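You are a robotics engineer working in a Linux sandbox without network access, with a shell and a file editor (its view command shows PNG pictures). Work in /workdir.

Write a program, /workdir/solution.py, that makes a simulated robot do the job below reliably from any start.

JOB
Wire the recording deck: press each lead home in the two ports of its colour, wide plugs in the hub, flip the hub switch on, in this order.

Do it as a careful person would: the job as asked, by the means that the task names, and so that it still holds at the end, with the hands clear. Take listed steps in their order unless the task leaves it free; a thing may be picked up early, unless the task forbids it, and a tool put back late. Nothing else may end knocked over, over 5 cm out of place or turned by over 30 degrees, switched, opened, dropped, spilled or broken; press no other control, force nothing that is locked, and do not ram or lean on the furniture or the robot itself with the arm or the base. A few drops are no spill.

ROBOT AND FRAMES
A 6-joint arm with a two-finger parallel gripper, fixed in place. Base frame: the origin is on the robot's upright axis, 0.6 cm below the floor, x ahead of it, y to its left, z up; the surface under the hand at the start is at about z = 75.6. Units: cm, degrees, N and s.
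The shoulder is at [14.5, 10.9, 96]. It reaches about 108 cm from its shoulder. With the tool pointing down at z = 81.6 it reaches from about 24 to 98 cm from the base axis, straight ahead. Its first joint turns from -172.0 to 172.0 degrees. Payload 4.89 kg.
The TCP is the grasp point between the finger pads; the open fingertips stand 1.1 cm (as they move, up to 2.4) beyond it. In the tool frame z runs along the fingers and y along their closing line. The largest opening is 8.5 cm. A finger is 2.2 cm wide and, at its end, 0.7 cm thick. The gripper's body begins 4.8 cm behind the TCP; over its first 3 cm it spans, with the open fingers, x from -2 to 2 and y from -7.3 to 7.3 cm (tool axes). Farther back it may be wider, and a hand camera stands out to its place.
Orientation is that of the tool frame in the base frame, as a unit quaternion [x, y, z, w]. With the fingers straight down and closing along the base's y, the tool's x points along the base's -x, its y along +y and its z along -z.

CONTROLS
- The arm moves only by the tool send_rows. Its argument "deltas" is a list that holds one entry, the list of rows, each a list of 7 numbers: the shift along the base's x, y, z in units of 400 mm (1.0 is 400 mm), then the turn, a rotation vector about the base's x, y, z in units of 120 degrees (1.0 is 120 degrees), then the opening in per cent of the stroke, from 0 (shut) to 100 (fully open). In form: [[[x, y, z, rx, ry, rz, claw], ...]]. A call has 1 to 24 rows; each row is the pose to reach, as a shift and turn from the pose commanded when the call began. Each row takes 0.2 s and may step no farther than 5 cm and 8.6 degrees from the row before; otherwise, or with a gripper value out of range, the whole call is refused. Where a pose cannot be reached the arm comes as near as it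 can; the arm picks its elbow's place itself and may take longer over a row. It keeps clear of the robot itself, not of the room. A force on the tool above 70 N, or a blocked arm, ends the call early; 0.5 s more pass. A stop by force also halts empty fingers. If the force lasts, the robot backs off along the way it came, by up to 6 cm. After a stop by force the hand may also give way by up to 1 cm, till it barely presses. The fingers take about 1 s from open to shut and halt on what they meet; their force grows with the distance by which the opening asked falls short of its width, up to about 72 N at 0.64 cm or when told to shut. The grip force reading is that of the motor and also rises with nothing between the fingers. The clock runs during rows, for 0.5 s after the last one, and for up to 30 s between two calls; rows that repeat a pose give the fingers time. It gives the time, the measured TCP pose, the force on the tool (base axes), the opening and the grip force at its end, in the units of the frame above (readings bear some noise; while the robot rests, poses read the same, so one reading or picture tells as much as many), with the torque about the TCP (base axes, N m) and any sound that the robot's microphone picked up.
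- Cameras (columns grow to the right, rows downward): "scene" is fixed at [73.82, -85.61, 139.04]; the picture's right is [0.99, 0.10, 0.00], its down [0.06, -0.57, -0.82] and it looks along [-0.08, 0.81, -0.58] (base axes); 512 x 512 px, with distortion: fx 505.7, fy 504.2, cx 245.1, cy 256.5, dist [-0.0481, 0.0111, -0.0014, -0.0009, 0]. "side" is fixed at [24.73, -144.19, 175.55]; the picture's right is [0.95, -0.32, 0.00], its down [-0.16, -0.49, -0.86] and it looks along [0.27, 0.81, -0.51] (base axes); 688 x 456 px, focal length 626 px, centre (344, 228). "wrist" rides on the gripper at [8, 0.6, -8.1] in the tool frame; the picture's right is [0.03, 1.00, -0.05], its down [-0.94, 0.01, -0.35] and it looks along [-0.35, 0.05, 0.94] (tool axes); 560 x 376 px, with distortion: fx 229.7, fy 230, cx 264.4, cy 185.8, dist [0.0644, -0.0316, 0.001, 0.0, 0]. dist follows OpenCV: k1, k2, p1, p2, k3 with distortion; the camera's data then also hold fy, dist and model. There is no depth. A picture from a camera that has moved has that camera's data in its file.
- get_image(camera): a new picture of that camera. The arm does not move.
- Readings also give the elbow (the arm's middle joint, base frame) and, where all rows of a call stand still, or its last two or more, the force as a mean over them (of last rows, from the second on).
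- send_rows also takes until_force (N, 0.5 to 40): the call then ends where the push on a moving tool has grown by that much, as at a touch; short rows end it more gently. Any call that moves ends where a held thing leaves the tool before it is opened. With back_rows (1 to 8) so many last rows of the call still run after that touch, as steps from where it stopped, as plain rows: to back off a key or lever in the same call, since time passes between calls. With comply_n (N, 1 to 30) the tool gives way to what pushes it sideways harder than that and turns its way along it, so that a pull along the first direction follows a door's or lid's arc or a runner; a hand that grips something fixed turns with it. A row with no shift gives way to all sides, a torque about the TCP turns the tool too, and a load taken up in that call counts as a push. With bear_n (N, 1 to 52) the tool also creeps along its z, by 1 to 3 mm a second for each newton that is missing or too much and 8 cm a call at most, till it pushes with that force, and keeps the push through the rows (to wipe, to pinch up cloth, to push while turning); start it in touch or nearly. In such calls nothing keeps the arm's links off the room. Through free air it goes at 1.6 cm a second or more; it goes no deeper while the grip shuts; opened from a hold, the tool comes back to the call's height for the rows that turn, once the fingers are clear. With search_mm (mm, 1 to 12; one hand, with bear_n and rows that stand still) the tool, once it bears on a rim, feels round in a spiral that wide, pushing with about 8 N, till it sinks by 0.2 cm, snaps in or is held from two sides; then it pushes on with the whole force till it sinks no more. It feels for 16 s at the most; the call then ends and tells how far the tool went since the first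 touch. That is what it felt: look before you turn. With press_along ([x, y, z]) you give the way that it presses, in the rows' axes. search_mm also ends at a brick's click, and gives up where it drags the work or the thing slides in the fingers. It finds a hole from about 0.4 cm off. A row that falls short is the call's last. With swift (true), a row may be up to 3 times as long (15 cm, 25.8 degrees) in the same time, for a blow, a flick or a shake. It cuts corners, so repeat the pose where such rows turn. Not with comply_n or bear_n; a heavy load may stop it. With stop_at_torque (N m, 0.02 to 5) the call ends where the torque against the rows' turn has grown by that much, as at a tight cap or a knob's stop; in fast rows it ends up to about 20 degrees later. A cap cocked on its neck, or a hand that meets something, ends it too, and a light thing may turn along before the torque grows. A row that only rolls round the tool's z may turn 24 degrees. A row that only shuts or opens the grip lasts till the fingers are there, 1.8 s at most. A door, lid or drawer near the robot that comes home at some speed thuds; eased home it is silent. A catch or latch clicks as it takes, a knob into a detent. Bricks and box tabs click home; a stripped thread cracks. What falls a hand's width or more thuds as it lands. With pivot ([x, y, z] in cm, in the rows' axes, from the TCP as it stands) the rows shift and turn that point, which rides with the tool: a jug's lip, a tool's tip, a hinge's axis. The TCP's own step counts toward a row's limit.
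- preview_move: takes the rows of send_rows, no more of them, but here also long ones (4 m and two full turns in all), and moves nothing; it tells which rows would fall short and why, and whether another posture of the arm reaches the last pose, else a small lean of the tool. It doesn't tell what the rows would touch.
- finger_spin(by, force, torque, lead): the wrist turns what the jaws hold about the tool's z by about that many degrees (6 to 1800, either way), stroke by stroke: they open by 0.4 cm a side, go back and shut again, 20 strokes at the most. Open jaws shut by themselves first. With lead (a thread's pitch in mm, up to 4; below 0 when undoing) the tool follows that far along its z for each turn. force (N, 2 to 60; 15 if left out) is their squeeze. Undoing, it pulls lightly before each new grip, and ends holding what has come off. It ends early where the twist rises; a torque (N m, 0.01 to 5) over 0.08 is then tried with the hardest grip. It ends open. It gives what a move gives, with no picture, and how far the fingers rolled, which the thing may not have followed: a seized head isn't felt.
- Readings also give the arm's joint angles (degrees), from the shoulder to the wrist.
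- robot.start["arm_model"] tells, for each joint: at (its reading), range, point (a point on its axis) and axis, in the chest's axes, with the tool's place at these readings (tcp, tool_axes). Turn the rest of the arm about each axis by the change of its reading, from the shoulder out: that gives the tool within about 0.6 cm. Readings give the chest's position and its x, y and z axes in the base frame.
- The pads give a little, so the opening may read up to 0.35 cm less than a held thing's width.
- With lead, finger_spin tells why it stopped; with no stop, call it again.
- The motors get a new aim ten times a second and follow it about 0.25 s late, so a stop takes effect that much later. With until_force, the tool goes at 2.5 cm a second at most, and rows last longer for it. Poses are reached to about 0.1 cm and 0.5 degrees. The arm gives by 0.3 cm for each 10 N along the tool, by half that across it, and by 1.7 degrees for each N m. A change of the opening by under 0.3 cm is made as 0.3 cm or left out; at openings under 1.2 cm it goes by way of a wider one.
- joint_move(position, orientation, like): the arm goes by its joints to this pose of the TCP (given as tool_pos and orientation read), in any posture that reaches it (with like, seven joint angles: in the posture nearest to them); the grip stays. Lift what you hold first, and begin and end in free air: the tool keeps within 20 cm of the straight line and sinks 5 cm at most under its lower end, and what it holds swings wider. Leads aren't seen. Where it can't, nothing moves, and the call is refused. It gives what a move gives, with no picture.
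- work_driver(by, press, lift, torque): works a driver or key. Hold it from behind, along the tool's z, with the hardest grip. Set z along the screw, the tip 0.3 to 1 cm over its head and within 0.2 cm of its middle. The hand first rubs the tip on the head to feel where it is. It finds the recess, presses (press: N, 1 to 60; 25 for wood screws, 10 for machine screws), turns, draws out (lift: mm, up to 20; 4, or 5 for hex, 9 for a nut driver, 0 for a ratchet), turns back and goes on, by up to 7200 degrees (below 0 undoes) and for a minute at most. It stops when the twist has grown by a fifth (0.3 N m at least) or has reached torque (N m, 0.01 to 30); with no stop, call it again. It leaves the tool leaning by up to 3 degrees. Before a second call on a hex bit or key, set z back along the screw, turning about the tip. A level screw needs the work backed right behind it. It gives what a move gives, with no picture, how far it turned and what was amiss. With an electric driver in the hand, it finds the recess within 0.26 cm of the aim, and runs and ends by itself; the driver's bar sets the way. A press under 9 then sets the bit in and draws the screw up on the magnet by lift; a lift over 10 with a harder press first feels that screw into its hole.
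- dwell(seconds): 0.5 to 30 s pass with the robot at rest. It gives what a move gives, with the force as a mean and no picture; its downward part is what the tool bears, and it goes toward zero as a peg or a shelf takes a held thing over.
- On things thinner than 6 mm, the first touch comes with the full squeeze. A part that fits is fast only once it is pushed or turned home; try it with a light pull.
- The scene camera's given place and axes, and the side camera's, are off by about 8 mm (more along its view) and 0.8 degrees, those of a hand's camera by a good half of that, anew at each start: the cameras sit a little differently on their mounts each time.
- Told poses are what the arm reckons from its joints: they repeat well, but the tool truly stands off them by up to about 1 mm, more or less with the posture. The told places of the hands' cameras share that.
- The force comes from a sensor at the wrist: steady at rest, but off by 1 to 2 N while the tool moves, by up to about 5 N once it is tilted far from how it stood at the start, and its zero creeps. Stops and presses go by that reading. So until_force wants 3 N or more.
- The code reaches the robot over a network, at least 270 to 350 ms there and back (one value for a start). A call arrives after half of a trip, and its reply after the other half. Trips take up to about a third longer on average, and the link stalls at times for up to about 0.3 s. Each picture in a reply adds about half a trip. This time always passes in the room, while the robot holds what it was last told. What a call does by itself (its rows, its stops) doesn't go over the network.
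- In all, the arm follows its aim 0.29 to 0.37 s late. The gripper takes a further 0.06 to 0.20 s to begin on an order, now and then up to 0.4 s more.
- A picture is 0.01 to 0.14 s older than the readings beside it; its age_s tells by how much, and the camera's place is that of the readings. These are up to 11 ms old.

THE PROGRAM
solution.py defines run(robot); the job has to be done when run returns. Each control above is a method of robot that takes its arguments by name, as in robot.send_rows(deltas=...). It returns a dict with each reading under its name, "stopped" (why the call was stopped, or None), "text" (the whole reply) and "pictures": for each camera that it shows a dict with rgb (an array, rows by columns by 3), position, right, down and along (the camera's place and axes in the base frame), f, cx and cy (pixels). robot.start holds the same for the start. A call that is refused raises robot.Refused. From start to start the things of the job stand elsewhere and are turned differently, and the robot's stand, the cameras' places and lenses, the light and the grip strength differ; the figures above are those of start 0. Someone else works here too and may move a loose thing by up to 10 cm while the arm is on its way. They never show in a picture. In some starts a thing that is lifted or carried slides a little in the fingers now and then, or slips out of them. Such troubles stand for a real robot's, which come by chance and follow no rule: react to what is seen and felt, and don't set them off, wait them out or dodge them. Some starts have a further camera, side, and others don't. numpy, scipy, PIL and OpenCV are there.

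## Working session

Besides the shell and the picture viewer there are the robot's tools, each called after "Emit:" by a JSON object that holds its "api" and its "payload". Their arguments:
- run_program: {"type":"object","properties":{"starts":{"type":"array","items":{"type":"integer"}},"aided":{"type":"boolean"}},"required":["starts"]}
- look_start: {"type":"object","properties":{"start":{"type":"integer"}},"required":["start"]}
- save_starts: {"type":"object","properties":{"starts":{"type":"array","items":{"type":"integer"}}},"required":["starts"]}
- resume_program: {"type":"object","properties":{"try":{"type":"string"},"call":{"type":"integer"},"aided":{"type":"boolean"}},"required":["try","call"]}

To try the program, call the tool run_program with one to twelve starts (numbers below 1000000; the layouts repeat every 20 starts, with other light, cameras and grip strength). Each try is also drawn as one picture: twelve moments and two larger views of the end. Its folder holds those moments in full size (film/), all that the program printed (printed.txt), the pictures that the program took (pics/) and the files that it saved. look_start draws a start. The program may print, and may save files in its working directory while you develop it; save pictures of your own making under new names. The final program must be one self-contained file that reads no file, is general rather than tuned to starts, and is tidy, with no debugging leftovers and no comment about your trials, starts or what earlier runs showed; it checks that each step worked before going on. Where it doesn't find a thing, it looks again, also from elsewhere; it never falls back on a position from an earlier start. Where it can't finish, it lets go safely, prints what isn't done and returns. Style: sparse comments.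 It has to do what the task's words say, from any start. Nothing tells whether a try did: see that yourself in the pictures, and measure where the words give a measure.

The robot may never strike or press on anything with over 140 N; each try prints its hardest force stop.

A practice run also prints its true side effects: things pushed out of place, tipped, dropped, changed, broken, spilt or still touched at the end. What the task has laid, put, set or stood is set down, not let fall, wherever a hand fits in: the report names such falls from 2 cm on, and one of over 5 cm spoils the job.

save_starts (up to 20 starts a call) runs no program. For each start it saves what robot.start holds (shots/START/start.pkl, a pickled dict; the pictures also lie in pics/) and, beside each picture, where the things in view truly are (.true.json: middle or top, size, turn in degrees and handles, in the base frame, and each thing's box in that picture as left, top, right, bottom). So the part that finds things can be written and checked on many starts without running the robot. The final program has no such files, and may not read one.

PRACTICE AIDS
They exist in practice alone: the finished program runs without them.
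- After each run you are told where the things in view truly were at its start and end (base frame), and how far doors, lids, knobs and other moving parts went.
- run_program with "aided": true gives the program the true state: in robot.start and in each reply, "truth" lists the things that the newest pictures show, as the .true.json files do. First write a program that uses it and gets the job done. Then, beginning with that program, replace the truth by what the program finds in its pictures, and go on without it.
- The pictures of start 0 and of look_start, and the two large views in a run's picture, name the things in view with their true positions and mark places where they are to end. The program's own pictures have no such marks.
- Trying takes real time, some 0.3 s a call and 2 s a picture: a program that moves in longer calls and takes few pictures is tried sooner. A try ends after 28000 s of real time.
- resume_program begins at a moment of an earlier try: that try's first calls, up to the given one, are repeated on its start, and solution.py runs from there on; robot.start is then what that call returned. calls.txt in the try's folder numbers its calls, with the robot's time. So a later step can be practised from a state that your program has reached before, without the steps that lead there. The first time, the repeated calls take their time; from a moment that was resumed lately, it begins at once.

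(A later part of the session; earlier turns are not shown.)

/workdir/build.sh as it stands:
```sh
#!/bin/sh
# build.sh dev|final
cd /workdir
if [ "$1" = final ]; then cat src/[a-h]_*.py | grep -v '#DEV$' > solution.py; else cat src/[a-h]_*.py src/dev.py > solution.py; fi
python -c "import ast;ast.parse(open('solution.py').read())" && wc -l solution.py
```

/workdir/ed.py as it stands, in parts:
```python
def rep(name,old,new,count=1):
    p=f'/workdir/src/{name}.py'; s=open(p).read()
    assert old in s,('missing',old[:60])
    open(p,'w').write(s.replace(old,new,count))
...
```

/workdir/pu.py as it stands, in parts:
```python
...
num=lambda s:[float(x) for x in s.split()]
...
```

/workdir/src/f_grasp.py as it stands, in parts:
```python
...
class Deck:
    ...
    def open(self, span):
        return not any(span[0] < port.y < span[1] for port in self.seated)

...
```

```bash
cd /workdir && cat src/f_grasp.py src/f_plan.py
```

```text
WALL_Y = 33.7
HUB_HALF = 10.8
SHUT_REACH = 2.41
PINCH_GAP = 1.5
LOW_FLOOR, HIGH_FLOOR = 0.07, 0.47
LOCAL_X, LOCAL_Y = np.arange(-12, 5.01, CELL), np.arange(-7, 7.01, CELL)

# A firm grasp is good for pressing the plug home; any other only serves to lay it elsewhere.
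# With a landing, the fingers come down there shut and push raised cords aside on their way in.
Grasp = namedtuple("Grasp", "cost tool gap firm on_body landing")


@lru_cache(maxsize=None)
def hand_points(gap):
    """Points all over the gripper, in the tool frame."""
    half = gap / 2
    links = [(1.1, half, half, 0, 3.8), (1.1, half + PAD_THICK, half + PAD_THICK, 0, 3.8),
             (0.8, half + 1.45, half + 1.45, 1.3, 3), (0.8, half + 1.45, half + 3.0, 3, 4.2),
             (1.95, half + 0.2, 0.5, 3.8, 10), (1.95, half + 1.9, 2.2, 3.8, 10),
             (1.2, half + 3.0, 6.5, 4.2, 8), (1.2, 6.5, 6.5, 8, 10),
             (4.0, 1.5, 1.5, 10.2, 24), (1.6, 4.2, 4.2, 10.2, 24), (4.5, 4.5, 4.5, 24, 34)]
    points = [(x * deep, side * (y0 + t * (y1 - y0)), SHUT_REACH - h0 - t * (h1 - h0))
              for deep, y0, y1, h0, h1 in links
              for x, side, t in product((-1, 0, 1), (-1, 1), np.linspace(0, 1, 5))]
    camera, connector = box(6, 10.3, 2.8, 2.2) - (0, 0, 8.7), box(-6.5, -3.5, 2.2, 2.5) - (0, 0, 11.5)
    return np.vstack([points, camera, connector])


class Deck:
    """The ports, those of them that hold their plugs, and the room left for the hand."""

    def __init__(self, frame, ports):
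        self.frame, self.ports, self.seated = frame, ports, set()
        self.first_frame = frame
        self.microphone_y = max((p.y for p in ports if p.colour == "orange"), key=abs)

    @property
    def vacant(self):
        return [port for port in self.ports if port not in self.seated]

    @property
    def slid(self):
        middle = (-FACE_FROM_MIDDLE, 0, 0)
        return np.linalg.norm(self.frame(middle) - self.first_frame(middle))

    def span(self, colour):
        return np.sort([port.y for port in self.ports if port.colour == colour])

    def begun(self, colour):
        return any(port.colour == colour for port in self.seated)

    def open(self, span):
        return not any(span[0] < port.y < span[1] for port in self.seated)

    def crossed(self, lead, frame=Pose()):
        """Whether the lead's plugs lie in the other order than their ports, along this frame's y."""
        plugs = sorted(lead.plugs, key=lambda plug: frame.inv()(plug.pose.p)[1])
        ports = sorted((port for port in self.ports if port.colour == lead.colour), key=lambda port: port.y)
        return len(plugs) == 2 and plugs[0].kind != ports[0].kind

    def fits(self, tool, gap, wall=WALL_Y):
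        x, y, z = tool(hand_points(round(gap, 1))).T
        blocked = (y > wall) | (x > -0.1) & (z < np.where(y > HUB_HALF, 6.5, 5.1))
        blocked |= (x > 2.4) & (z < 7.5)
        blocked |= (x > 0.8) & (z < 9.8) & (abs(y - self.microphone_y) < 2.2)
        for port in self.seated:
            blocked |= (x > -3.7) & (z < 3.1) & (abs(y - port.y) < port.kind.half_width + 0.15)
        place = self.frame(tool.p)
        wrist = heading(tool) + wrap(self.frame.yaw - np.degrees(np.arctan2(place[1], place[0])) + 12)
        return abs(wrist) < 160 and not blocked.any()

    def admits(self, port, hold, leeway=0.0):
        """Whether there is room for the hand once a plug held like this is home."""
        return self.fits(seat(port).shifted(x=-leeway) * hold.inv(), 2 * port.kind.half_width, WALL_Y + 0.6)


def by_wall(port):
    return port.y > WALL_Y - 8


def heading(tool):
    return np.degrees(np.arctan2(-tool.R[0, 1], tool.R[1, 1]))


def centred(pose, tool):
    """Where a plug comes to lie in the tool frame as the pads close on its flanks."""
    local = tool.inv() * pose
    along = local.R[:, 0] * (1, 0, 1)
    along /= np.linalg.norm(along)
    across = np.array([0, np.sign(local.R[1, 1]), 0])
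    return Pose(local.p * (1, 0, 1), np.c_[along, across, np.cross(along, across)])


def hull(views, points, layer):
    """How surely these points are filled: the least that any view which sees them shows."""
    least = np.full(points.shape[:-1], 2, np.float32)
    for view in views:
        least = np.minimum(least, sample(layer(view) + 2 * (1 - view.free), view.project(points), 2.0))
    return np.where(least > 1.01, 0, least)


def on_local(image, points):
    return sample(image, (points[..., ::-1] - (LOCAL_Y[0], LOCAL_X[0])) / CELL)


def direction(degrees):
    return np.stack([np.cos(np.radians(degrees)), np.sin(np.radians(degrees))], -1)


def trace_cord(own):
    """Follows the cord from the sleeve on a local map: rows of x, y and heading, 0.4 cm apart."""
    own = cv2.GaussianBlur(own, (0, 0), 1.5)
    path = [(SLEEVE_END, 0.0, 0.0)]
    bends = lattice(*[(0, -4, 4, -9, 9, -15, 15)] * 2, 0).reshape(-1, 3)[:, (0, 1, 1, 2, 2)]
    while len(path) < 19:
        angles = path[-1][2] + bends.cumsum(1)
        ahead = path[-1][:2] - 0.4 * direction(angles).cumsum(1)
        merit = on_local(own, ahead) @ (0.3, 0.25, 0.15, 0.15, 0.15) - 0.0003 * (bends ** 2).sum(1)
        best = merit.argmax()
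        if merit[best] < 0.2:
            break
        path.append((*ahead[best, 0], angles[best, 0]))


def surroundings(plug, plugs, views, deck):
    """Local maps round a plug: other plugs, lying, low and raised cords; and the course of its own cord."""
    ground = flat(plug.pose)(lattice(LOCAL_X, LOCAL_Y, 0))
    views = sorted(views, key=lambda v: np.linalg.norm(v.pose.p - plug.pose.p))[:4]
    solid = np.zeros(ground.shape[:2], np.float32)
    for other in plugs:
        x, y, _ = np.moveaxis(flat(other.pose).inv()(ground), -1, 0)
        solid += (abs(x) < BODY_HALF + 0.05) & (abs(y) < other.kind.half_width + 0.05)
        solid += (x > SLEEVE_END) & (x < 0) & (abs(y) < 0.35)
        solid += (x > 0) & (x < BODY_HALF + other.kind.tip) & (abs(y) < other.kind.tip_half_width)
    cord = trace_cord(np.maximum(*(hull(views, ground + (0, 0, z), lambda v: v.member[plug.colour]) for z in (0.2, 0.5))))
    cells = lattice(LOCAL_X, LOCAL_Y, 0)[..., :2]
    gaps = cKDTree(outline_of(plug.kind, cord)).query(cells, distance_upper_bound=0.3)[0]
    outside = np.float32(ramp(gaps, 0.12, 0.22) * (abs(cells[..., 1]) >= half_widths(plug.kind, cells[..., 0])))

    lying, low, raised = (outside * hull(views, ground + (0, 0, z), lambda v: v.thin) for z in (0.25, 0.8, 1.15))
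    raised = np.maximum(raised, hull(views, ground + (0, 0, 1.2), lambda v: (1 - v.member[plug.colour]) * v.thin))
    for colour, z in product({port.colour for port in deck.seated}, (1.7, 2.2)):
        cords = hull(views, ground + (0, 0, z), lambda v: v.member[colour] * v.thin)
        raised = np.maximum(raised, cords * outside if colour == plug.colour else cords)
    return np.dstack([solid * outside, lying, low, ramp(raised, 0.3, 0.8)]), cord


def half_widths(kind, xs):
    return np.select([xs < SLEEVE_END, xs < -BODY_HALF - 0.01, xs < BODY_HALF + 0.01, xs < BODY_HALF + kind.tip],
                     [0, 0.35, kind.half_width, kind.tip_half_width])


def outline_of(kind, cord):
    xs = np.arange(SLEEVE_END, BODY_HALF + kind.tip, 0.1)
    fine = ndimage.zoom(cord, (4, 1), order=1, mode="nearest")
    return np.vstack([np.c_[xs, side * half_widths(kind, xs)] for side in (-1, 1)]
                     + [fine[:, :2] + r * direction(fine[:, 2] + 90) for r in (-0.2, 0, 0.2)]
                     + [lattice(x, np.linspace(-1, 1, 15) * kind.half_width, 0)[:, :2] for x in (-BODY_HALF, BODY_HALF)])


def finger_places(kind, clutter, cord):
    """Yields places for the open fingers round body or cord, with what stands in their way."""
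    outline = outline_of(kind, cord)
    anchors = [(x, 0, 0, skew) for x in (-0.45, -0.15, -0.8, 0.3, 0.8, 1.3, 1.75, -1.25, -1.75)
               for skew in (0, -12, 12, -25, 25, -40, 40)]
    anchors += [(*row, skew) for row in cord[2:-2:2] for skew in (0, -15, 15, -35, 35, -55, 55)]
    lengthwise, outward = np.linspace(-1.15, 1.15, 13)[:, None, None], np.arange(-2.45, 1.3, 0.1)[:, None]
    for x, y, angle, skew in anchors:
        along, across = direction(angle + skew), direction(angle + skew + 90)
        near = outline[abs((outline - (x, y)) @ along) < PAD_HALF + 0.15] - (x, y)
        faces, in_way = [], np.zeros(5)
        for side in (across, -across):
            edge = (near @ side).max()
            strips = on_local(clutter, (x, y) + lengthwise * along + (edge + outward) * side).sum(0)
            swept = (0.02 * strips * (edge + outward > 0)).cumsum(0)[-5:]
            choices = np.c_[np.minimum(swept / (0.03, 0.2, 0.3, 0.3), (9, 1, 1, 1)), (0.3, 0.14, 0.05, 0.01, 0)]
            best = np.argmin(choices @ (2, 1, 0.5, 0.5, 1))
            faces.append(edge + 0.12 + 0.1 * best)
            in_way += choices[best]
        middle = (x, y) + across * (faces[0] - faces[1]) / 2
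        yield middle, angle + skew, sum(faces), np.copysign(np.hypot(x, y), x), abs(skew), in_way


def landing_place(middle, angle, clutter, cord):
    """Where shut fingers best come down beside raised cords, on the same side as the plug's cord, and its cost."""
    axes = direction(np.array([angle, angle + 90]))
    offsets = lattice((0, -0.7, -1.4), np.arange(-3, 3.1, 0.3), 0).reshape(-1, 3)[:, :2]
    places = middle + offsets @ axes
    footprint = lattice(np.linspace(-1.4, 1.4, 15), np.linspace(-1.1, 1.1, 23), 0).reshape(-1, 3)[:, :2] @ axes
    solid, _, _, raised = 0.02 * on_local(clutter, places[:, None] + footprint).sum(1).T
    to_cord = np.linspace(places, cord[:8][-1, :2], 60)
    parted = on_local(cv2.blur(clutter[..., 3], (3, 3)), to_cord).max(0)
    costs = 3.2 * np.minimum((solid + raised) / 0.3, 1) + 2 * parted + 0.1 * np.linalg.norm(offsets, axis=1)
    return places[costs.argmin()], costs.min()


def hand_at(middle, floor, angle, lean):
    """The tool's pose with the lowest edge of its fingertips at the height of the floor."""
    tips = Pose((*middle, floor + PAD_HALF * abs(np.sin(np.radians(lean)))), attitude(angle, lean))
    return tips * Pose((0, 0, -SHUT_REACH))


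def repeats(tool, tried):
    return sum(2 * np.exp(-np.sum((tool.p - t.p) ** 2) - np.sum((tool.R - t.R) ** 2)) for t in tried)


def plan_grasp(plug, port, plugs, views, deck, tried=()):
    """The best grasp of a loose plug; tool poses that were tried in vain are avoided."""
    clutter, cord = surroundings(plug, plugs, views, deck)
    options = []
    for middle, angle, gap, offset, skew, in_way in finger_places(plug.kind, clutter, cord):
        solid, lying, low, raised, tight = in_way
        on_body, floor = abs(offset) < 2, LOW_FLOOR
        landing, approach = None, 3.2 * raised
        if on_body and approach > 0.5:
            place, cost = landing_place(middle, angle, clutter, cord)
            if 0.4 + cost + low < approach:
                landing, approach = place, 0.4 + cost + low
        cost = 2 * solid + approach + tight + 0.012 * skew
        if not on_body:
            cost += 0.7 + 0.07 * abs(offset) + 1.6 * lying
        elif lying > 0.4:
            cost, floor = cost + 0.8 + 0.4 * abs(offset + 0.45), HIGH_FLOOR
        else:
            cost += 1.6 * lying + 0.25 * abs(offset + 0.45)
        leans = {8: 0, 2: 0.05, 20: 0.2, -12: 0.3, 33: 0.5, -25: 0.5}
        if floor == HIGH_FLOOR or offset > 0.5:
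            leans = {2: 0, 8: 0.15, -12: 0.7, 20: 0.9}
        for (lean, extra), flip in product(leans.items(), (0, 180)):
            firm = -0.9 < offset < 0 and skew < 30 and 0 < lean < 10 and not flip
            place = (middle, floor, angle + flip, lean, gap, on_body, landing)
            options.append((cost + extra + 2 + flip / 300, False, place))
            if firm:
                options.append((cost + extra, True, place))

    ground, best = flat(plug.pose), Grasp(np.inf, None, 0, False, False, None)
    top = plug.pose.p[2] - ground.p[2] + plug.kind.half_height
    for cost, firm, (middle, floor, angle, lean, gap, on_body, landing) in sorted(options, key=lambda o: o[0]):
        if cost >= best.cost:
            break
        tool = ground * hand_at(middle, floor, angle, lean)
        landing = None if landing is None else ground * hand_at(landing, top + 0.15, angle, lean)
        cost += repeats(tool, tried)
        if cost < best.cost and deck.fits(tool, gap) and (not landing or deck.fits(landing, 0)):
            if not firm or deck.admits(port, centred(plug.pose, tool)):
                best = Grasp(cost, tool, gap, firm, on_body, landing)
    return best


def plan_pinch(lead, wish, view, deck, tried):
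    """A pinch of the cord where the wish costs least: its cost, place, tool pose and opening.

    The place's x points across the cord, to the side where the plugs lie."""
    spot = lead.cord[wish(lead.cord).argmin()]
    origin = spot + (4, 0, 0)
    cells = origin + lattice(LOCAL_X, LOCAL_Y, 0)
    pixels = view.project(cells)
    own, leads = sample(view.member[lead.colour] * view.thin, pixels), sample(view.thin, pixels)
    points = cells[(own > 0.5) & (distance_to(lead.cord, cells) < 1)][:, :2]
    lengthwise, outward = np.linspace(-1.3, 1.3, 14)[:, None, None], np.arange(-23, 24) / 10
    best = np.inf, None, None, 0
    for point in points[::6]:
        near = points[np.linalg.norm(points - point, axis=1) < 1.2]
        if len(near) < 20:
            continue
        middle = near.mean(0)
        spreads, axes = np.linalg.eigh(np.cov(near.T))
        across = axes[:, 0] * np.sign(axes[:, 0] @ (lead.ends.mean(0)[:2] - middle))
        patch = middle - origin[:2] + lengthwise * axes[:, 1] + outward[:, None] * across
        others, itself = on_local(leads - own, patch).sum(0), on_local(own, patch).sum(0)
        in_way, gap = min(((others + itself * (abs(outward) > gap / 2 - 0.1))[abs(outward) < gap / 2 + 0.9].sum() - gap, gap)
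                          for gap in (PINCH_GAP, 2.1, 2.8))
        cost = wish(middle) + 0.03 * in_way + 2 * ramp(spreads[1], 0.35, 0.15)
        place = Pose((*middle, 0), rot("z", np.degrees(np.arctan2(across[1], across[0]))))
        floor = on_ground(place(box(-1.5, 1.5, PAD_HALF, 0)))[:, 2].max() * 1.1 - 0.03
        for side, lean in product((90, -90), (0, 20, 35)):
            tool = place * hand_at((0, 0), floor, side, lean)
            total = cost + lean / 40 + 0.2 * ((side < 0) != deck.crossed(lead, place)) + repeats(tool, tried)
            if total < best[0] and deck.fits(tool, gap):
                best = total, place, tool, gap
    return best


BERTHS = np.linspace(-27, 27, 11)
HALF_LANE = 4.6
LOOP_LENGTH = 17.3


def shared(one, two):
    """How far ranges overlap; below zero, the gap between them."""
    return np.minimum(one[..., 1], two[..., 1]) - np.maximum(one[..., 0], two[..., 0])


def remote(lane, span):
    return ramp(shared(lane, span), -2, -14)


def touch(one, two):
    """How far two leads lie across each other, from 0 to 1."""
    return (distance_to(one.cord, two.cord).min() < 0.45) * ramp(shared(one.lane, two.lane), 0.5, 3.5)


def stacking(contact, levels):
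    """How much the lead of each column lies on top of the lead of each row."""
    return (levels > levels[:, None]) * contact


def plan_work(leads, levels, efforts, deck):
    """The next lead, with the berth to lay it in, or with None if it is to be wired.

    A seated cord traps what lies under it, so leads are moved until they can be wired in an
    order in which each lies on top and comes to lie over no loose one."""
    count = len(leads)
    spans = np.array([deck.span(lead.colour) for lead in leads])
    begun = np.array([deck.begun(lead.colour) for lead in leads])
    ranks = np.array(list(permutations(range(count))))
    precedes = (ranks[:, :, None] < ranks[:, None]).reshape(len(ranks), -1).astype(float)
    encloses = shared(spans[:, None], spans) >= np.ptp(spans, axis=1)
    berths = BERTHS[:, None] + (-HALF_LANE, HALF_LANE)
    crossed = sum((0.7 * ramp(shared(berths, deck.span(port.colour)), 0, 3) for port in deck.seated), 0 * BERTHS)

    def weigh(spent, step, lanes, contact, levels):
        stack = stacking(contact, levels)
        buries = ramp(shared(spans[:, None] + (-2, 2), lanes), 0.3, 3.5)
        orders = precedes @ (3 * buries + 3 * stack + 2.5 * encloses + 4 * begun).ravel()
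        fetching = np.maximum(1.6 * remote(lanes, spans), 0.8 * stack.max(0)).sum() + 0.3 * stack.sum()
        step = step or (leads[ranks[orders.argmin()].argmin()], None)
        return spent + orders.min() + fetching, spent, step, lanes, contact, levels

    contact = np.array([[touch(one, two) for one in leads] for two in leads])
    best = weigh(0, None, np.array([lead.lane for lead in leads]), contact, levels)
    plans = [best]
    for depth in range(5):
        longer = []
        for _, spent, step, lanes, contact, levels in plans:
            costs = spent + efforts + 9 * begun + 3 * stacking(contact, levels).sum(1)
            for k, b in np.argwhere((costs[:, None] < best[0]) & (abs(lanes.mean(1)[:, None] - BERTHS) > 6)):
                moved, touching = np.arange(count) == k, contact.copy()
                touching[k] = touching[:, k] = ramp(shared(berths[b], lanes), 0, 2.5)
                longer.append(weigh(costs[k] + crossed[b], step if depth else (leads[k], BERTHS[b]),
                                    np.where(moved[:, None], berths[b], lanes), touching,
                                    np.where(moved, levels.max() + 1, levels)))
        plans = sorted(longer, key=lambda plan: plan[0])[:50]
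        best = min([best] + plans, key=lambda plan: plan[0])
    note('  plan', round(best[0], 1), ' '.join(f'{l.colour[0].upper()}[{l.lane[0]:.0f},{l.lane[1]:.0f}]{len(l.plugs)}' + (f'>{q.mean():.0f}' if q[0] != l.lane[0] else '') for l, q in zip(leads, best[3]))) #DEV
    return best[2]


def loop_place(colour, middle, leeway, tops):
    """Where the bend of a lead is best laid so that it and its plugs rest on the bare deck."""
    others = np.clip(sum(top for other, top in tops.items() if other != colour), 0, 1)
    crowd = cv2.blur(others, (37, 45))
    places = lattice(np.arange(-25.5, -22.4, 0.5), np.arange(BERTHS[0], BERTHS[-1], 0.5), 0).reshape(-1, 3)
    cost = ((places[:, 1] - middle) / leeway) ** 2 + 0.1 * abs(places[:, 0] + 25)
    cost += 6 * on_map(cv2.blur(others, (27, 33)), places)
    cost += sum(6 * on_map(crowd, places + (LOOP_LENGTH, y, 0)) for y in (-3.7, 3.7))
    return places[cost.argmin()]


def free_spots(colour, start, leads, tops, deck):
    """Places for laying down the end of a lead that lies at start, the best first, with their costs."""
    spots = lattice(np.arange(-14, -5.4, 0.75), np.arange(-27, 24.1, 0.75), 0).reshape(-1, 3)
    others = np.clip(sum(tops.values()) - 0.7 * tops[colour], 0, 1)
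    way = distance_to(start[None], spots)
    cost = 14 * on_map(cv2.blur(others, (50, 55)), spots) + 0.08 * way + 1.5 * ramp(way, 4, 2)
    cost += 0.05 * abs(spots[:, 0] + 8) + 0.03 * np.maximum(-shared(spots[:, (1, 1)], deck.span(colour)), 0)
    for lead in leads:
        if lead.colour != colour:
            cost += ramp(shared(spots[:, (1, 1)], lead.lane), -3, 0)
            continue
        for mate in (plug.pose.p for plug in lead.plugs if np.linalg.norm(plug.pose.p - start) > 0.9):
            cost += 2 * ramp(distance_to(mate[None], spots), 6.5, 3)
            cost += 1.5 * ((spots[:, 1] - mate[1]) * (start[1] - mate[1]) < 0)
    order = np.argsort(cost)
    return spots[order], cost[order]
```

```bash
cd /workdir && sed -n 262,345p src/g_job.py; cat src/c_arm.py src/dev.py
```

```text
    def secure(self, port, middle):
        """Levers a plug home, or else pulls lightly on it and lays it down if it comes; True if it is fast."""
        arm = self.arm
        if not self.lever(port, middle):
            behind = arm.pose.shifted(z=SHUT_REACH + 1.1 - arm.pose.p[2])
            arm.move(behind, step=0.3)
            if not self.shut(CORD_GAP):
                return False
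            if not (arm.move(behind.shifted(x=-1.5), step=0.1, until_force=4) and self.holding) or arm.heard("pop"):
                self.carry(Pose((behind.p[0] - 6, min(port.y, 25), behind.p[2]), attitude()))
                self.lower(SHUT_REACH + 0.2)
                return False
            note('   holds') #DEV
        self.release()
        return True


class Job(Hand):
    """Looks the deck over, does one step, and so on, until every plug is seen in its port."""

    def __init__(self, arm, deck):
        super().__init__(arm, deck)
        self.setbacks, self.fumbles, self.shifts, self.levels = (Counter() for _ in range(4))
        self.tried, self.proven = [], set()
        self.views, self.tops, self.plugs, self.leads = [], {}, [], []

    def overview(self):
        """Looks the deck over, and keeps the frame on it if it has slid."""
        arm, deck = self.arm, self.deck
        places = lattice(0, [port.y for port in deck.ports], PORT_Z)
        for glance in (None, *GLANCES, None):
            views = self.look_from(OVERVIEW)
            shift, agreeing = deck_shift(views, places)
            if agreeing >= 4:
                deck.frame = arm.frame = arm.frame * shift
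                if agreeing >= 9 or abs(shift(places) - places).max() < 0.3:
                    return [read_colours(arm.place(view)) for view in views]
            elif glance:
                rough = sight_deck(arm, glance)
                deck.frame = arm.frame = rough.shifted(z=arm.frame.p[2] - rough.p[2])
        raise LookupError("the deck is out of sight")

    def plug_at(self, port, views):
        """The plug that the views show in this port, or None."""
        body = body_points(port.kind)
        views = sorted(views, key=lambda v: abs(v.pose.p[1] - port.y) - 30 * seen(v, seat(port)(body)).mean())[:3]
        plug = best_fit(Plug(port.colour, port.kind, seat(port), 0), views, (0.6, 0.08, 0.05, 2, 2, 2),
                        [Pose((x, 0, 0)) for x in (0, -0.5, -1)])
        shown = [coverage(plug, [view], body) for view in views]
        note(f'   seat {port.colour} {port.y:.1f}', plug.pose.p - seat(port).p, round(plug.score, 2), np.array(shown)) if abs(plug.pose.p[0] + 1.35) > 0.14 or plug.score < 0.35 or max(shown) < 0.8 or min(shown) < 0.45 else 0 #DEV
        return plug if np.mean(shown) > (0.2 if self.arm.latched >= len(self.deck.seated) else 0.5) else None

    def check_seats(self, views):
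        """Forgets plugs that have left their ports, and sees to one that has come loose; True if all are fast."""
        found = {port: plug for port in self.deck.seated if (plug := self.plug_at(port, views))}
        self.deck.seated = set(found)
        proud = {port: seat(port).p[0] - found[port].pose.p[0] for port in self.deck.seated - self.proven}
        port = max(proud, key=proud.get, default=None)
        if self.arm.latched >= len(found) or not port or proud[port] < 0.15 * len(self.proven) - 0.2:
            self.arm.latched, self.proven = len(found), set()
            return True
        note(f'  -> again {port.colour} {port.y:.1f}', round(proud[port], 2)) #DEV
        middle = found[port].pose.p[0]
        tool = Pose((middle, port.y, PORT_Z), rot("x", WALL_ROLL * by_wall(port))) * hand_at((-0.45, 0), -0.45, 0, 8)
        if self.descend(tool, 2 * port.kind.half_width + 0.8, 0.3):
            if self.secure(port, middle):
                self.proven.add(port)
            else:
                self.deck.seated.remove(port)
        return False

    def draw_back(self):
        """Draws the deck back toward its first place, with the fingertips on a bare spot."""
        arm = self.arm
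        spots = lattice(np.arange(-24.0, -9), np.arange(-29.0, 25), 0).reshape(-1, 3)
        ways = ((arm.frame.inv() * self.deck.first_frame)(spots) - spots)[:, :2]
        crowd = on_map(cv2.blur(sum(self.tops.values()), (40, 40)), spots)
        best = np.argmax(np.linalg.norm(ways, axis=1) + 0.1 * abs(spots[:, 1]) - 50 * crowd)
        tool = hand_at(spots[best, :2], 0, 0, 0)
        note('  -> draw back', spots[best], ways[best]) #DEV
        if self.descend(tool, CORD_GAP, 0.2):
            way = ways[best] * (1 + 0.6 / np.linalg.norm(ways[best]))
            arm.move(tool.shifted(z=-2.2), tool.shifted(*way, -2.2), step=0.3)
            note('   drawn', arm.pose.p - tool.p, arm.force, extra(arm.reply)) #DEV


TOOL_DOWN = np.diag([-1.0, 1.0, -1.0])
STROKE = 8.52


def attitude(yaw=0.0, lean=0.0, roll=0.0):
    """Tool axes; with a lean the fingers point toward the ports and the hand stays back."""
    return rot("z", yaw) @ rot("x", roll) @ rot("y", -lean) @ TOOL_DOWN


class Arm:
    """The robot's controls, with all poses in one working frame."""

    def __init__(self, robot):
        self.robot = robot
        self.frame = Pose()
        self.reply = robot.start
        self.aim = self.home = self.measured()
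        self.gap = robot.start["opening"]
        self.told_mount = self.aim.inv() * View(robot.start["pictures"]["wrist"]).told
        self.mount_fix = Pose()
        self.latched = 0

    def measured(self):
        return Pose(self.reply["tool_pos"], Rotation.from_quat(self.reply["orientation"]).as_matrix())

    @property
    def pose(self):
        return self.frame.inv() * self.measured()

    @property
    def force(self):
        return np.asarray(self.reply.get("mean force", self.reply["force"])) @ self.frame.R

    @property
    def mount(self):
        return self.told_mount * self.mount_fix

    def heard(self, sound):
        return sound in str(self.reply.get("heard"))

    def listen(self, reply):
        """Counts the plugs that are fast: each snaps as it goes home and pops as it comes loose."""
        sounds = str(reply.get("heard"))
        self.latched += sounds.count("snap") - sounds.count("pop")
        return reply

    def send(self, poses, **options):
        """Runs through the poses, a row each; tells whether the call was stopped."""
        poses = [self.frame * pose for pose in poses]
        for first in range(0, len(poses), 24):
            part = poses[first:first + 24]
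            rows = [[*(pose.p - self.aim.p) / 40,
                     *Rotation.from_matrix(pose.R @ self.aim.R.T).as_rotvec(degrees=True) / 120,
                     np.clip(100 * self.gap / STROKE, 0, 100)] for pose in part]
            self.reply = self.listen(self.robot.send_rows(deltas=[np.array(rows).tolist()], **options))
            self.aim = part[-1]
            if self.reply["stopped"]:
                self.aim = self.measured()
                return True
        return False

    def move(self, *goals, step=4.0, turn=8.0, rest=1, gap=None, **options):
        if gap is not None:
            self.gap = gap
        here, poses = self.frame.inv() * self.aim, []
        for goal in goals:
            poses += between(here, goal, step, turn)
            here = goal
        return self.send(poses + [here] * rest, **options)

    def picture(self, camera):
        return View(self.listen(self.robot.get_image(camera=camera))["pictures"][camera])

    def look(self):
        self.aim = self.measured()
        view = self.picture("wrist")
        view.gap = self.reply["opening"]
        return self.place(view)

    def place(self, view):
        view.pose = self.frame.inv() * view.told * self.mount_fix
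        mask_fingers(view, view.pose * self.mount.inv(), view.gap)
        return view


import pickle as _pk, traceback as _tb
from PIL import Image as _Im
np.set_printoptions(precision=2, suppress=True, linewidth=200)
DEV_ROUNDS = 30
_D = {'notes': None, 'job': None, 'robot': None, 'save': True}
def note(*a):
    if _D['notes'] is None: _D['notes'] = open('notes.txt', 'w')
    print(*a, file=_D['notes'], flush=True)
class Logger:
    def __init__(s, robot):
        s._r = robot; s.start = robot.start; s.Refused = robot.Refused; s.log = [('start', {}, robot.start)]; s.truth = []
    def __getattr__(s, name):
        def call(**kw):
            r = getattr(s._r, name)(**kw)
            q = dict(r)
            if r.get('pictures'):
                q['pictures'] = {c: {**p, 'rgb': cv2.imencode('.png', np.asarray(p['rgb'], np.uint8))[1]} for c, p in r['pictures'].items()}
                s.truth = r.get('truth', [])
            else: q.pop('truth', None)
            s.log.append((name, kw, q))
            return r
        return call
def ncalls(): return len(_D['robot'].log) - 1
def register(job):
    _D['job'] = job; a = job.arm
    note('frame', a.frame.p, round(a.frame.yaw, 1), a.mount.p, ' '.join(f'{p.colour[0]}{p.y:.2f}' for p in job.deck.ports))
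def extra(r, n=60):
    return [l[:n] for l in r['text'].split('\n') if not l.startswith(('chest', 'elbow', 'joint', 'time', 'tool_pos', 'orient', 'force', 'mean f', 'wrist_t', 'opening', 'gripper_f'))] or ''
def leverage(arm):
    e = arm.pose((-1.1, 0, 2.41)); F = np.array(arm.reply['force']) @ arm.frame.R
    return f"P {-(np.array(arm.reply['wrist_torque']) @ arm.frame.R * 100 + np.cross(arm.pose.p - e, F))[1] / 2.8:.0f}"
def tell(self, port, s):
    arm = self.arm; t = ''
    if not _D['robot'].truth: return
    for q in arm.listen(arm.robot.get_image(camera='wrist'))['truth']:
        P = arm.frame.inv()(q['centre'])
        if q['name'] == f'{port.kind.name} {port.colour} plug' and abs(P[1] - port.y) < 2.5 and P[0] > -3.5:
            t = f"plug {P - (0, port.y, 0)} yaw {(q['yaw'] - arm.frame.yaw) % 180 - 90:.0f} tilt {q['tilt'] - 90}"
    note('     @' + s, arm.pose((-1.1, 0, 2.41)) - (0, port.y, 0), t)
def _true(plug):
    F = _D['job'].arm.frame
    T = [(F.inv() * Pose(t['centre'], rot('z', t['yaw'] + 90)) * Pose((2.1 - t['size'][2] / 2, 0, 0)), t['tilt']) for t in _D['robot'].truth if t['name'] == f'{plug.kind.name} {plug.colour} plug']
    if not T: return ''
    P, tilt = min(T, key=lambda t: np.linalg.norm(t[0].p - plug.pose.p))
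    return f'true {plug.pose.inv()(P.p)} {wrap(P.yaw - plug.pose.yaw):.0f} tilt {tilt}'
def _draw(v, plugs, s):
    im = cv2.resize(np.clip(v.balanced * 70, 0, 255).astype(np.uint8), None, fx=s, fy=s, interpolation=cv2.INTER_CUBIC)
    for p in plugs:
        for q in (v.project(p.pose(silhouette(p, v)[0])) + .5) * s - .5: cv2.circle(im, tuple(np.round(q).astype(int).tolist()), 0, (255, 0, 255), -1)
    return im
def _crop(im, q, name):
    if _D['save']: _Im.fromarray(cv2.getRectSubPix(im, (300, 300), (float(q[0]), float(q[1])))).save(f'd{ncalls():04d}_{name}.jpg', quality=90)
def show_grasp(job, plug, g, v):
    t = flat(plug.pose).inv() * g.tool
    note('   grasp', f'cost {g.cost:.2f} firm {g.firm} body {g.on_body} gap {g.gap:.2f}' + (f' PART {(g.landing.p - g.tool.p).round(1)}' if g.landing else ''), t((0, 0, SHUT_REACH)), f'skew {heading(t):.0f} lean {np.degrees(np.arcsin(-g.tool.R[2, 0])):.0f} z {plug.pose.p[2]:.2f}', _true(plug))
    im = _draw(v, [plug], 2)
    for s in (1, -1):
        c = g.tool([(x, s * (g.gap / 2 + y), SHUT_REACH) for x, y in ((-1.1, 0), (1.1, 0), (1.1, .72), (-1.1, .72))])
        cv2.polylines(im, [np.round(v.project(c) * 2).astype(np.int32)], True, (0, 255, 255))
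    _crop(im, v.project(plug.pose((-1, 0, 0))) * 2, 'grasp')
def show_pinch(tool, v, gap):
    im = _draw(v, [], 2)
    for s in (1, -1):
        c = tool([(x, s * (gap / 2 + y), SHUT_REACH) for x, y in ((-1.1, 0), (1.1, 0), (1.1, .72), (-1.1, .72))])
        cv2.polylines(im, [np.round(v.project(c) * 2).astype(np.int32)], True, (0, 255, 255))
    _crop(im, v.project(tool((0, 0, SHUT_REACH))) * 2, 'grasp')
def keep_state(job):
    a, d = job.arm, job.deck
    _D.setdefault('frames', []).append((ncalls(), a.frame.p, a.frame.R, [k for k, p in enumerate(d.ports) if p in d.seated]))
    _D.setdefault('levels', {})[ncalls()] = dict(job.levels), dict(job.shifts)
    if _D['save']: _pk.dump({'fix': (a.mount_fix.p, a.mount_fix.R), 'told': (a.told_mount.p, a.told_mount.R), 'ports': [(p.colour, p.y) for p in d.ports], 'frames': _D['frames'], 'levels': _D['levels']}, open('cal.pkl', 'wb'))
def show_held(job, plug, hold, fit, v):
    d = (job.arm.pose * hold).inv() * fit.pose
    note('   held', d.p, f'pitch {Rotation.from_matrix(d.R).as_rotvec(degrees=True)[1]:.1f} score {fit.score:.2f} kept {plug.score:.2f}', _true(fit))
    _crop(_draw(v, [fit], 3), v.project(fit.pose.p) * 3, 'held')
def show_round(job, views, plugs):
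    cells = lattice(np.arange(-31, 3, .1), np.arange(-44, 36, .1), 0.5); tot = 0; wt = 1e-12
    for v in views:
        px = v.project(cells); s = cells - v.pose.p; w = (sample(v.clear, px) > .99) * (s[..., 2] ** 2 / (s ** 2).sum(-1)) ** 25
        tot = tot + sample(v.balanced, px) * w[..., None]; wt = wt + w[..., None]
    im = np.clip(tot / wt * 70, 0, 255).astype(np.uint8)
    for p in plugs:
        c = p.pose([(x * 1.3, y * p.kind.half_width, 0) for x, y in ((-1, -1), (1, -1), (1.8, 0), (1, 1), (-1, 1))])
        cv2.polylines(im, [np.round((c[:, 1::-1] + (44, 31)) * 10).astype(np.int32)], True, (255, 0, 255))
    cv2.putText(im, f'call {ncalls()}', (5, 15), 0, .5, (255, 255, 255))
    if _D['save']: _Im.fromarray(im).save(f'd{ncalls():04d}_round.jpg', quality=90)
_run = run
def run(robot):
    _D['robot'] = robot = Logger(robot)
    try: _run(robot)
    except Exception: note(_tb.format_exc()); print('EXC')
    finally:
        if _D['save']: _pk.dump(robot.log, open('log.pkl', 'wb'))
```

```bash
cd /workdir && cat ed.py mkres.py sm.py pu.py t16.py t15.py rd.sh; nproc; ls runs
```

```text
def rep(name,old,new,count=1):
    p=f'/workdir/src/{name}.py'; s=open(p).read()
    assert old in s,('missing',old[:60])
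    open(p,'w').write(s.replace(old,new,count))
def span(name,first,until,new):
    p=f'/workdir/src/{name}.py'; s=open(p).read()
    a=s.index(first); b=s.index(until,a+1) if until else len(s)
    open(p,'w').write(s[:a]+new+s[b:])
# mkres.py EXPERIMENT|- ROUNDS run:call ...   (resume with call-1)
import sys,pickle,re,subprocess,numpy as np
from tools import log
exp,rounds=sys.argv[1],int(sys.argv[2]); S={}
for spec in sys.argv[3:]:
    run,c=spec.split(':'); c=int(c); C=pickle.load(open(f'runs/{run}/cal.pkl','rb')); L=log(run)
    n,p,R,seated=[f for f in C['frames'] if f[0]==c][0]
    latched=int(re.search(rf'call {c} .*latched (\d+)',open(f'runs/{run}/notes.txt').read())[1])
    S[L[c-1][2]['time']]=dict(at=list(L[c-1][2]['tool_pos']),frame=(p.tolist(),R.tolist()),fix=[a.tolist() for a in C['fix']],told=[a.tolist() for a in C['told']],ports=[(k,float(y)) for k,y in C['ports']],
        seated=seated,latched=latched,levels=[{k:int(v) for k,v in d.items()} for d in C['levels'][c]],home=(list(L[0][2]['tool_pos']),list(L[0][2]['orientation'])))
subprocess.run(['./build.sh','dev'])
open('solution.py','a').write(f'''
DEV_ROUNDS = {rounds}
_S = {S!r}
def experiment(job):
    if job.wire_all(): print('switch', job.switch_on())
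def _run(robot):
    s = _S[min(_S, key=lambda t: abs(t - robot.start['time']) / 20 + np.linalg.norm(np.subtract(_S[t]['at'], robot.start['tool_pos'])))]
    arm = Arm.__new__(Arm); arm.robot = robot; arm.reply = robot.start
    arm.aim = arm.measured(); arm.gap = robot.start['opening']; arm.latched = s['latched']
    arm.home = Pose(s['home'][0], Rotation.from_quat(s['home'][1]).as_matrix())
    arm.frame, arm.mount_fix, arm.told_mount = Pose(*s['frame']), Pose(*s['fix']), Pose(*s['told'])
    ports = [Port(k, LEADS[k][int(abs(y) > HUB_HALF)], y) for k, y in s['ports']]
    job = Job(arm, Deck(arm.frame, ports)); job.deck.seated = {{ports[k] for k in s['seated']}}
    job.levels, job.shifts = map(Counter, s['levels'])
    register(job); experiment(job)
''' + (open(f'src/{exp}.py').read() if exp!='-' else ''))
import sys,glob,re
def summary(d):
    t=open(d+'/notes.txt').read(); out=[]
    for r in re.split(r'\nround ',t)[1:]:
        call=r.split()[2]; m=re.search(r'-> (\w+) (\w+)(.*)',r)
        if not m: out.append(f'{call}:end'); continue
        s=m[1][0]+m[2][0].upper()
        if m[1]=='move': s+=f"{float(m[3].strip(' []').split()[1]):.0f}"
        g=re.search(r'grasp cost (\S+) firm (\w+) body (\w+)',r)
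        if g: s+=('' if g[2]=='True' else 'b' if g[3]=='True' else 'c')+(f'{float(g[1]):.1f}' if float(g[1])>.7 else '')
        if 'snap' in r: s+='+'
        if 'search' in r: s+='S'
        if ' lever ' in r: s+='L'
        if 'flip True' in r: s+='f'
        if 'rolled' in r: s+='R'
        if 'blocked' in r: s+='K'
        if 'snagged' in r: s+='G'
        if 'rise stopped' in r: s+='^'
        if 'thud' in r: s+='THUD'
        if re.search(r'carried.*stopped',r): s+='#'
        if 'aside' in r: s+='>'
        if 'FAILED' in r:
            last=[l.split()[0] for l in r.split('FAILED')[0].strip().split('\n') if l.split()[0] not in('aside','carried')][-1]
            s=f'{call}:{s}!{last}'
        elif '+' not in s: s=f'{call}:{s}'
        out.append(s)
    print(d.split('/')[-1],' '.join(out),'EXC' if 'Traceback' in t else '',open(d+'/printed.txt').read().strip()[-80:])
for d in sorted(glob.glob(f'/workdir/runs/{sys.argv[1]}*'),key=lambda d:int(d.split('start')[-1])): summary(d)
import sys,glob,re,numpy as np
num=lambda s:[float(x) for x in s.split()]
for d in sorted(glob.glob(f'/workdir/runs/{sys.argv[1]}*'),key=lambda d:int(d.split('start')[-1])):
    print(d.split('/')[-1])
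    for r in re.split(r'\nround ',open(d+'/notes.txt').read())[1:]:
        m=re.search(r'-> (\w+) (\w+) to (\S+)',r); st=re.findall(r'\n      (-?\d\.\d\d) \[(.*?)\] \[(.*?)\](.*)',r)
        if not m or not st: continue
        lv=re.findall(r'lever (-?\d+) \[(.*?)\] \[(.*?)\] P (-?\d+)(.*)',r); sh=re.search(r'shift \[.*?\] \[(.*?)\]',r)
        if len(sys.argv)>2 and not lv: continue
        y=float(m[3]); s=num(sh[1]) if sh else [0,0,0]
        print(f' {m[1][0]}{m[2][0].upper()}{y:.0f}',' '.join(f'{num(a[1])[0]:.1f}:{-num(a[2])[0]:.0f}' for a in st[-3:]),'+' if 'snap' in st[-1][3] else '',
          f'L{sum(l[0]=="0" for l in lv)} {lv[-1][0]} P{max(int(l[3]) for l in lv)}'+('+' if 'snap' in lv[-1][4] else '!') if lv else '',f's{s[0]-s[2]*y/27:.1f}',end=' |')
    print()
from rp import *
ims=[]
for spec in sys.argv[1:]:
    run,c,col,kind=spec.split(':'); c=int(c)
    R,arm,deck,view,rounds=setup(run)
    job=Job(arm,deck); views=[read_colours(v) for v in view.all(c)]; job.read_leads(views)
    close=mask_fixtures(read_colours(view(c+3)),deck)
    plug=min((p for p in job.plugs if p.colour==col and p.kind.name==kind),key=lambda p:np.linalg.norm(p.pose.p[:2]-arm.pose.p[:2])); port=[p for p in deck.vacant if p.colour==col and p.kind.name==kind][0]
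    again=best_fit(plug,[close],(0.4,0.4,0.03,1,1,12),[Pose()])
    g=job.grasp_for(plug,port,[close],again); print(again.pose.p,again.pose.yaw,g.cost,g.firm,g.on_body,(flat(again.pose).inv()*g.tool)((0,0,2.41)),g.landing and (flat(again.pose).inv()*g.landing)((0,0,2.41)))
    cl,own=surroundings(again,[p for p in job.plugs if p is not plug],[close,*job.views],deck)
    print([ (round(x[3],2),x[4],x[5]) for x in finger_places(again.kind,cl,own)][:1])
    ims+=[up(u8(cl[...,:3]*255),2),up(u8(cl[...,-1]*255),2)]
save(grid(ims,6),'b')
from rp import *
for spec in sys.argv[1:]:
    run,name,*cs=spec.split(':')
    R,arm,deck,view,rounds=setup(run)
    for c in [r for r in rounds if int(cs[0])<r<=int(cs[-1])]:
        view(c); T=R.L[c][2]['truth']
        for t in T:
            if t['name']==name.replace('_',' ')+' plug':
                p=arm.frame.inv()(t['centre'])
                print(run,c,p,t['tilt'],round(wrap(t['yaw']+90-arm.frame.yaw),1),t['size'] if c==cs[0] else '')
print(t)
#!/bin/sh
# rd.sh run call : one round's notes
awk -v c="$2" '/^round /{p=($4==c)} p' /workdir/runs/$1/notes.txt | grep -v '^   [wnr][A-Z](' | cut -c1-${3:-150}
2
002_start0
003_start0
003_start11
003_start12
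003_start3
003_start9
004_start0
004_start9
006_start0
006_start9
007_start0
007_start1
007_start10
007_start2
007_start3
007_start5
007_start6
007_start8
008_start0
009_start0
010_start0
011_start0
012_start0
012_start1
013_start0
013_start1
013_start10
013_start2
013_start3
013_start5
013_start6
013_start8
014_start1
015_start0
015_start1
015_start3
015_start4
015_start5
015_start6
015_start7
015_start8
016_start0
017_start0
018_start0
018_start1
018_start13
018_start3
018_start4
018_start7
018_start8
018_start9
019_start4
020_start3
021_start4
022_start3
023_start4
024_start3
025_start3
```

```bash
cd /workdir && cat > e7.py <<'E'
from ed import *
rep('f_grasp',"(1.7, 2.2)):","(1.6, 2, 2.4, 2.8)):")
rep('f_plan',"crowd = cv2.blur(others, (37, 45))","crowd = cv2.blur(others, (55, 45))")
E
python e7.py && ./build.sh dev && cat rp.py && grep -n "round.*call \(723\|672\)" -A12 runs/018_start8/notes.txt runs/018_start4/notes.txt | cut -c1-200
```

```text
1897 solution.py
from tools import *
import sys,time,glob
class Stop(Exception): pass
class Replay:
    class Refused(Exception): pass
    def __init__(s,run,upto=10**9):
        s.L=log(run); s.start=s.L[0][2]; s.i=0; s.upto=upto
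    def get(s,i):
        r=dict(s.L[i][2])
        if r.get('pictures'): r['pictures']={c:{**p,'rgb':cv2.imdecode(p['rgb'],1)} for c,p in r['pictures'].items()}
        return r
    def __getattr__(s,name):
        def call(**kw):
            s.i+=1
            if s.i>s.upto or s.i>=len(s.L): raise Stop
            assert s.L[s.i][0]==name,(s.i,name,s.L[s.i][0])
            return s.get(s.i)
        return call
exec(open('/workdir/solution.py').read())
_D['notes']=sys.stdout; _D['save']=False
def sheet(run,kind,n,lo=0,hi=10**9,scale=1,every=1):
    fs=[f for f in sorted(glob.glob(f'/workdir/runs/{run}/d*.jpg')) if any(k in f for k in kind.split()) and lo<=int(f.split('/')[-1][1:5])<=hi][::every]
    ims=[]
    for f in fs:
        im=np.array(Image.open(f)); im=cv2.resize(im,None,fx=scale,fy=scale,interpolation=cv2.INTER_AREA)
        if 'round' not in f: cv2.putText(im,f.split('/')[-1][1:5],(3,12),0,.4,(255,255,255))
        ims.append(im)
    return grid(ims,n)
import os,re
def setup(run):
    R=Replay(run); arm=Arm.__new__(Arm); arm.latched=0; c=f'/workdir/runs/{run}/cal.pkl'
    C=pickle.load(open(c,'rb')); arm.mount_fix=Pose(*C['fix']); arm.told_mount=Pose(*C['told']); NV=7 if int(run[:3])>15 else 4
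    ports=[Port(k,LEADS[k][int(abs(y)>HUB_HALF)],y) for k,y in C['ports']]
    deck=Deck(Pose(),ports)
    def view(i):
        n,p,Rm,seated=[f for f in C['frames'] if f[0]<=i+2*NV-2][-1]
        deck.frame=arm.frame=Pose(p,Rm); deck.seated={ports[k] for k in seated}
        r=R.get(i); v=View(r['pictures']['wrist']); arm.reply=[x[2] for x in R.L[:i] if 'opening' in x[2]][-1]; v.gap=arm.reply['opening']; return arm.place(v)
    rounds=[int(x) for x in re.findall(r'round \d+ call (\d+)',open(f'/workdir/runs/{run}/notes.txt').read())]
    view.all=lambda c:[view(i) for i in range(c-2*NV+2,c+1,2)]
    return R,arm,deck,view,rounds
def stack(*ims):
    o=np.zeros((sum(i.shape[0] for i in ims),max(i.shape[1] for i in ims),3),np.uint8); y=0
    for i in ims: o[y:y+i.shape[0],:i.shape[1]]=i; y+=i.shape[0]
    return o
runs/018_start8/notes.txt:323:round 21 call 723 t 1471 seated 11 latched 11 slid 0.3
runs/018_start8/notes.txt-324-   seat red 27.5 [-0.27 -0.06  0.05] 0.72 [0.99 0.98 0.5 ]
runs/018_start8/notes.txt-325-   seat green 14.5 [-0.15  0.01 -0.05] 0.77 [0.99 0.99 0.98]
runs/018_start8/notes.txt-326-  plan 0.0 B[-30,-19]1
runs/018_start8/notes.txt-327-   round [ -5.86 -19.99   0.55] 6 score 0.68 grasp 1.7 cost 2.4
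runs/018_start8/notes.txt-328-  -> round blue to -1.7
runs/018_start8/notes.txt-329-   close [ 0.04 -0.03 -0.  ] -1 0.53
runs/018_start8/notes.txt-330-   grasp cost 1.54 firm True body True gap 3.23 [-0.12  0.06  0.11] skew -25 lean 2 z 0.55 
runs/018_start8/notes.txt-331-   landed [-0.   -0.02  0.01] 
runs/018_start8/notes.txt-332-   shut 1.2 77.7 
runs/018_start8/notes.txt-333-   carried [ 0.89 -5.12 -1.2 ] 1.2 ['stopped in row 10: the force on the tool changed by as much ']
runs/018_start8/notes.txt-334-   FAILED
runs/018_start8/notes.txt-335-  shift [0. 0. 0.] [-0.  0.  0.] 28 22
--
runs/018_start4/notes.txt:263:round 18 call 672 t 1431 seated 5 latched 5 slid 2.9
runs/018_start4/notes.txt-264-  plan 2.0 B[-32,-22]2 O[-13,-6]2 R[21,31]2 Y[3,22]1
runs/018_start4/notes.txt-265-   wide [-8.1   3.97  0.45] 5 score 0.48 grasp 0.2 cost 0.7
runs/018_start4/notes.txt-266-  -> wide yellow to 5.1
runs/018_start4/notes.txt-267-   close [ 0.29 -0.1   0.01] -4 0.55
runs/018_start4/notes.txt-268-   grasp cost 0.08 firm True body True gap 2.74 [-0.15 -0.    0.22] skew 0 lean 8 z 0.46 true [-0.31 -0.05  0.36] -179 tilt 90
runs/018_start4/notes.txt-269-   landed [-0.01 -0.02 -0.02] 
runs/018_start4/notes.txt-270-   shut 1.88 29.4 
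runs/018_start4/notes.txt-271-   aside [-8.75  8.25] 1
runs/018_start4/notes.txt-272-   carried [-0.05  0.33  0.03] 1.88 
runs/018_start4/notes.txt-273-   FAILED
runs/018_start4/notes.txt-274-  shift [0. 0. 0.] [ 0.  0. -0.] 30 24
runs/018_start4/notes.txt-275-round 19 call 699 t 1484 seated 5 latched 5 slid 2.9
```

```bash
cd /workdir && python t16.py 018_start8:723:blue:round 2>&1 | tail -3; python - <<'E'
import re
s=open('sm.py').read()
s=s.replace("        if 'snap' in r: s+='+'\n","        if 'PART' in r: s+='P'\n        if 'snap' in r: s+='+'\n        if re.search(r'jab.*snap',r): s+='J'\n        if 'pop' in r: s+='POP'\n")
open('sm.py','w').write(s)
s=open('pu.py').read()
s=s.replace(r"\n      (-?\d\.\d\d) \[",r"\n      ((?:jab )?-?\d\.\d\d) \[").replace("f'{num(a[1])[0]:.1f}:{-num(a[2])[0]:.0f}' for a in st[-3:]","'j'*('jab' in a[0])+f'{num(a[1])[0]:.1f}:{-num(a[2])[0]:.0f}' for a in st[-4:] if abs(num(a[2])[0])>2")
open('pu.py','w').write(s)
E
```

```text
[ -5.82 -20.01   0.55] 4.783953960972971 0.5655710732293332 True True [-0.45 -0.    0.22] [-1.15 -1.5   1.4 ]
[(np.float64(-0.45), 0, array([0.  , 0.  , 0.  , 1.64, 0.  ]))]
```

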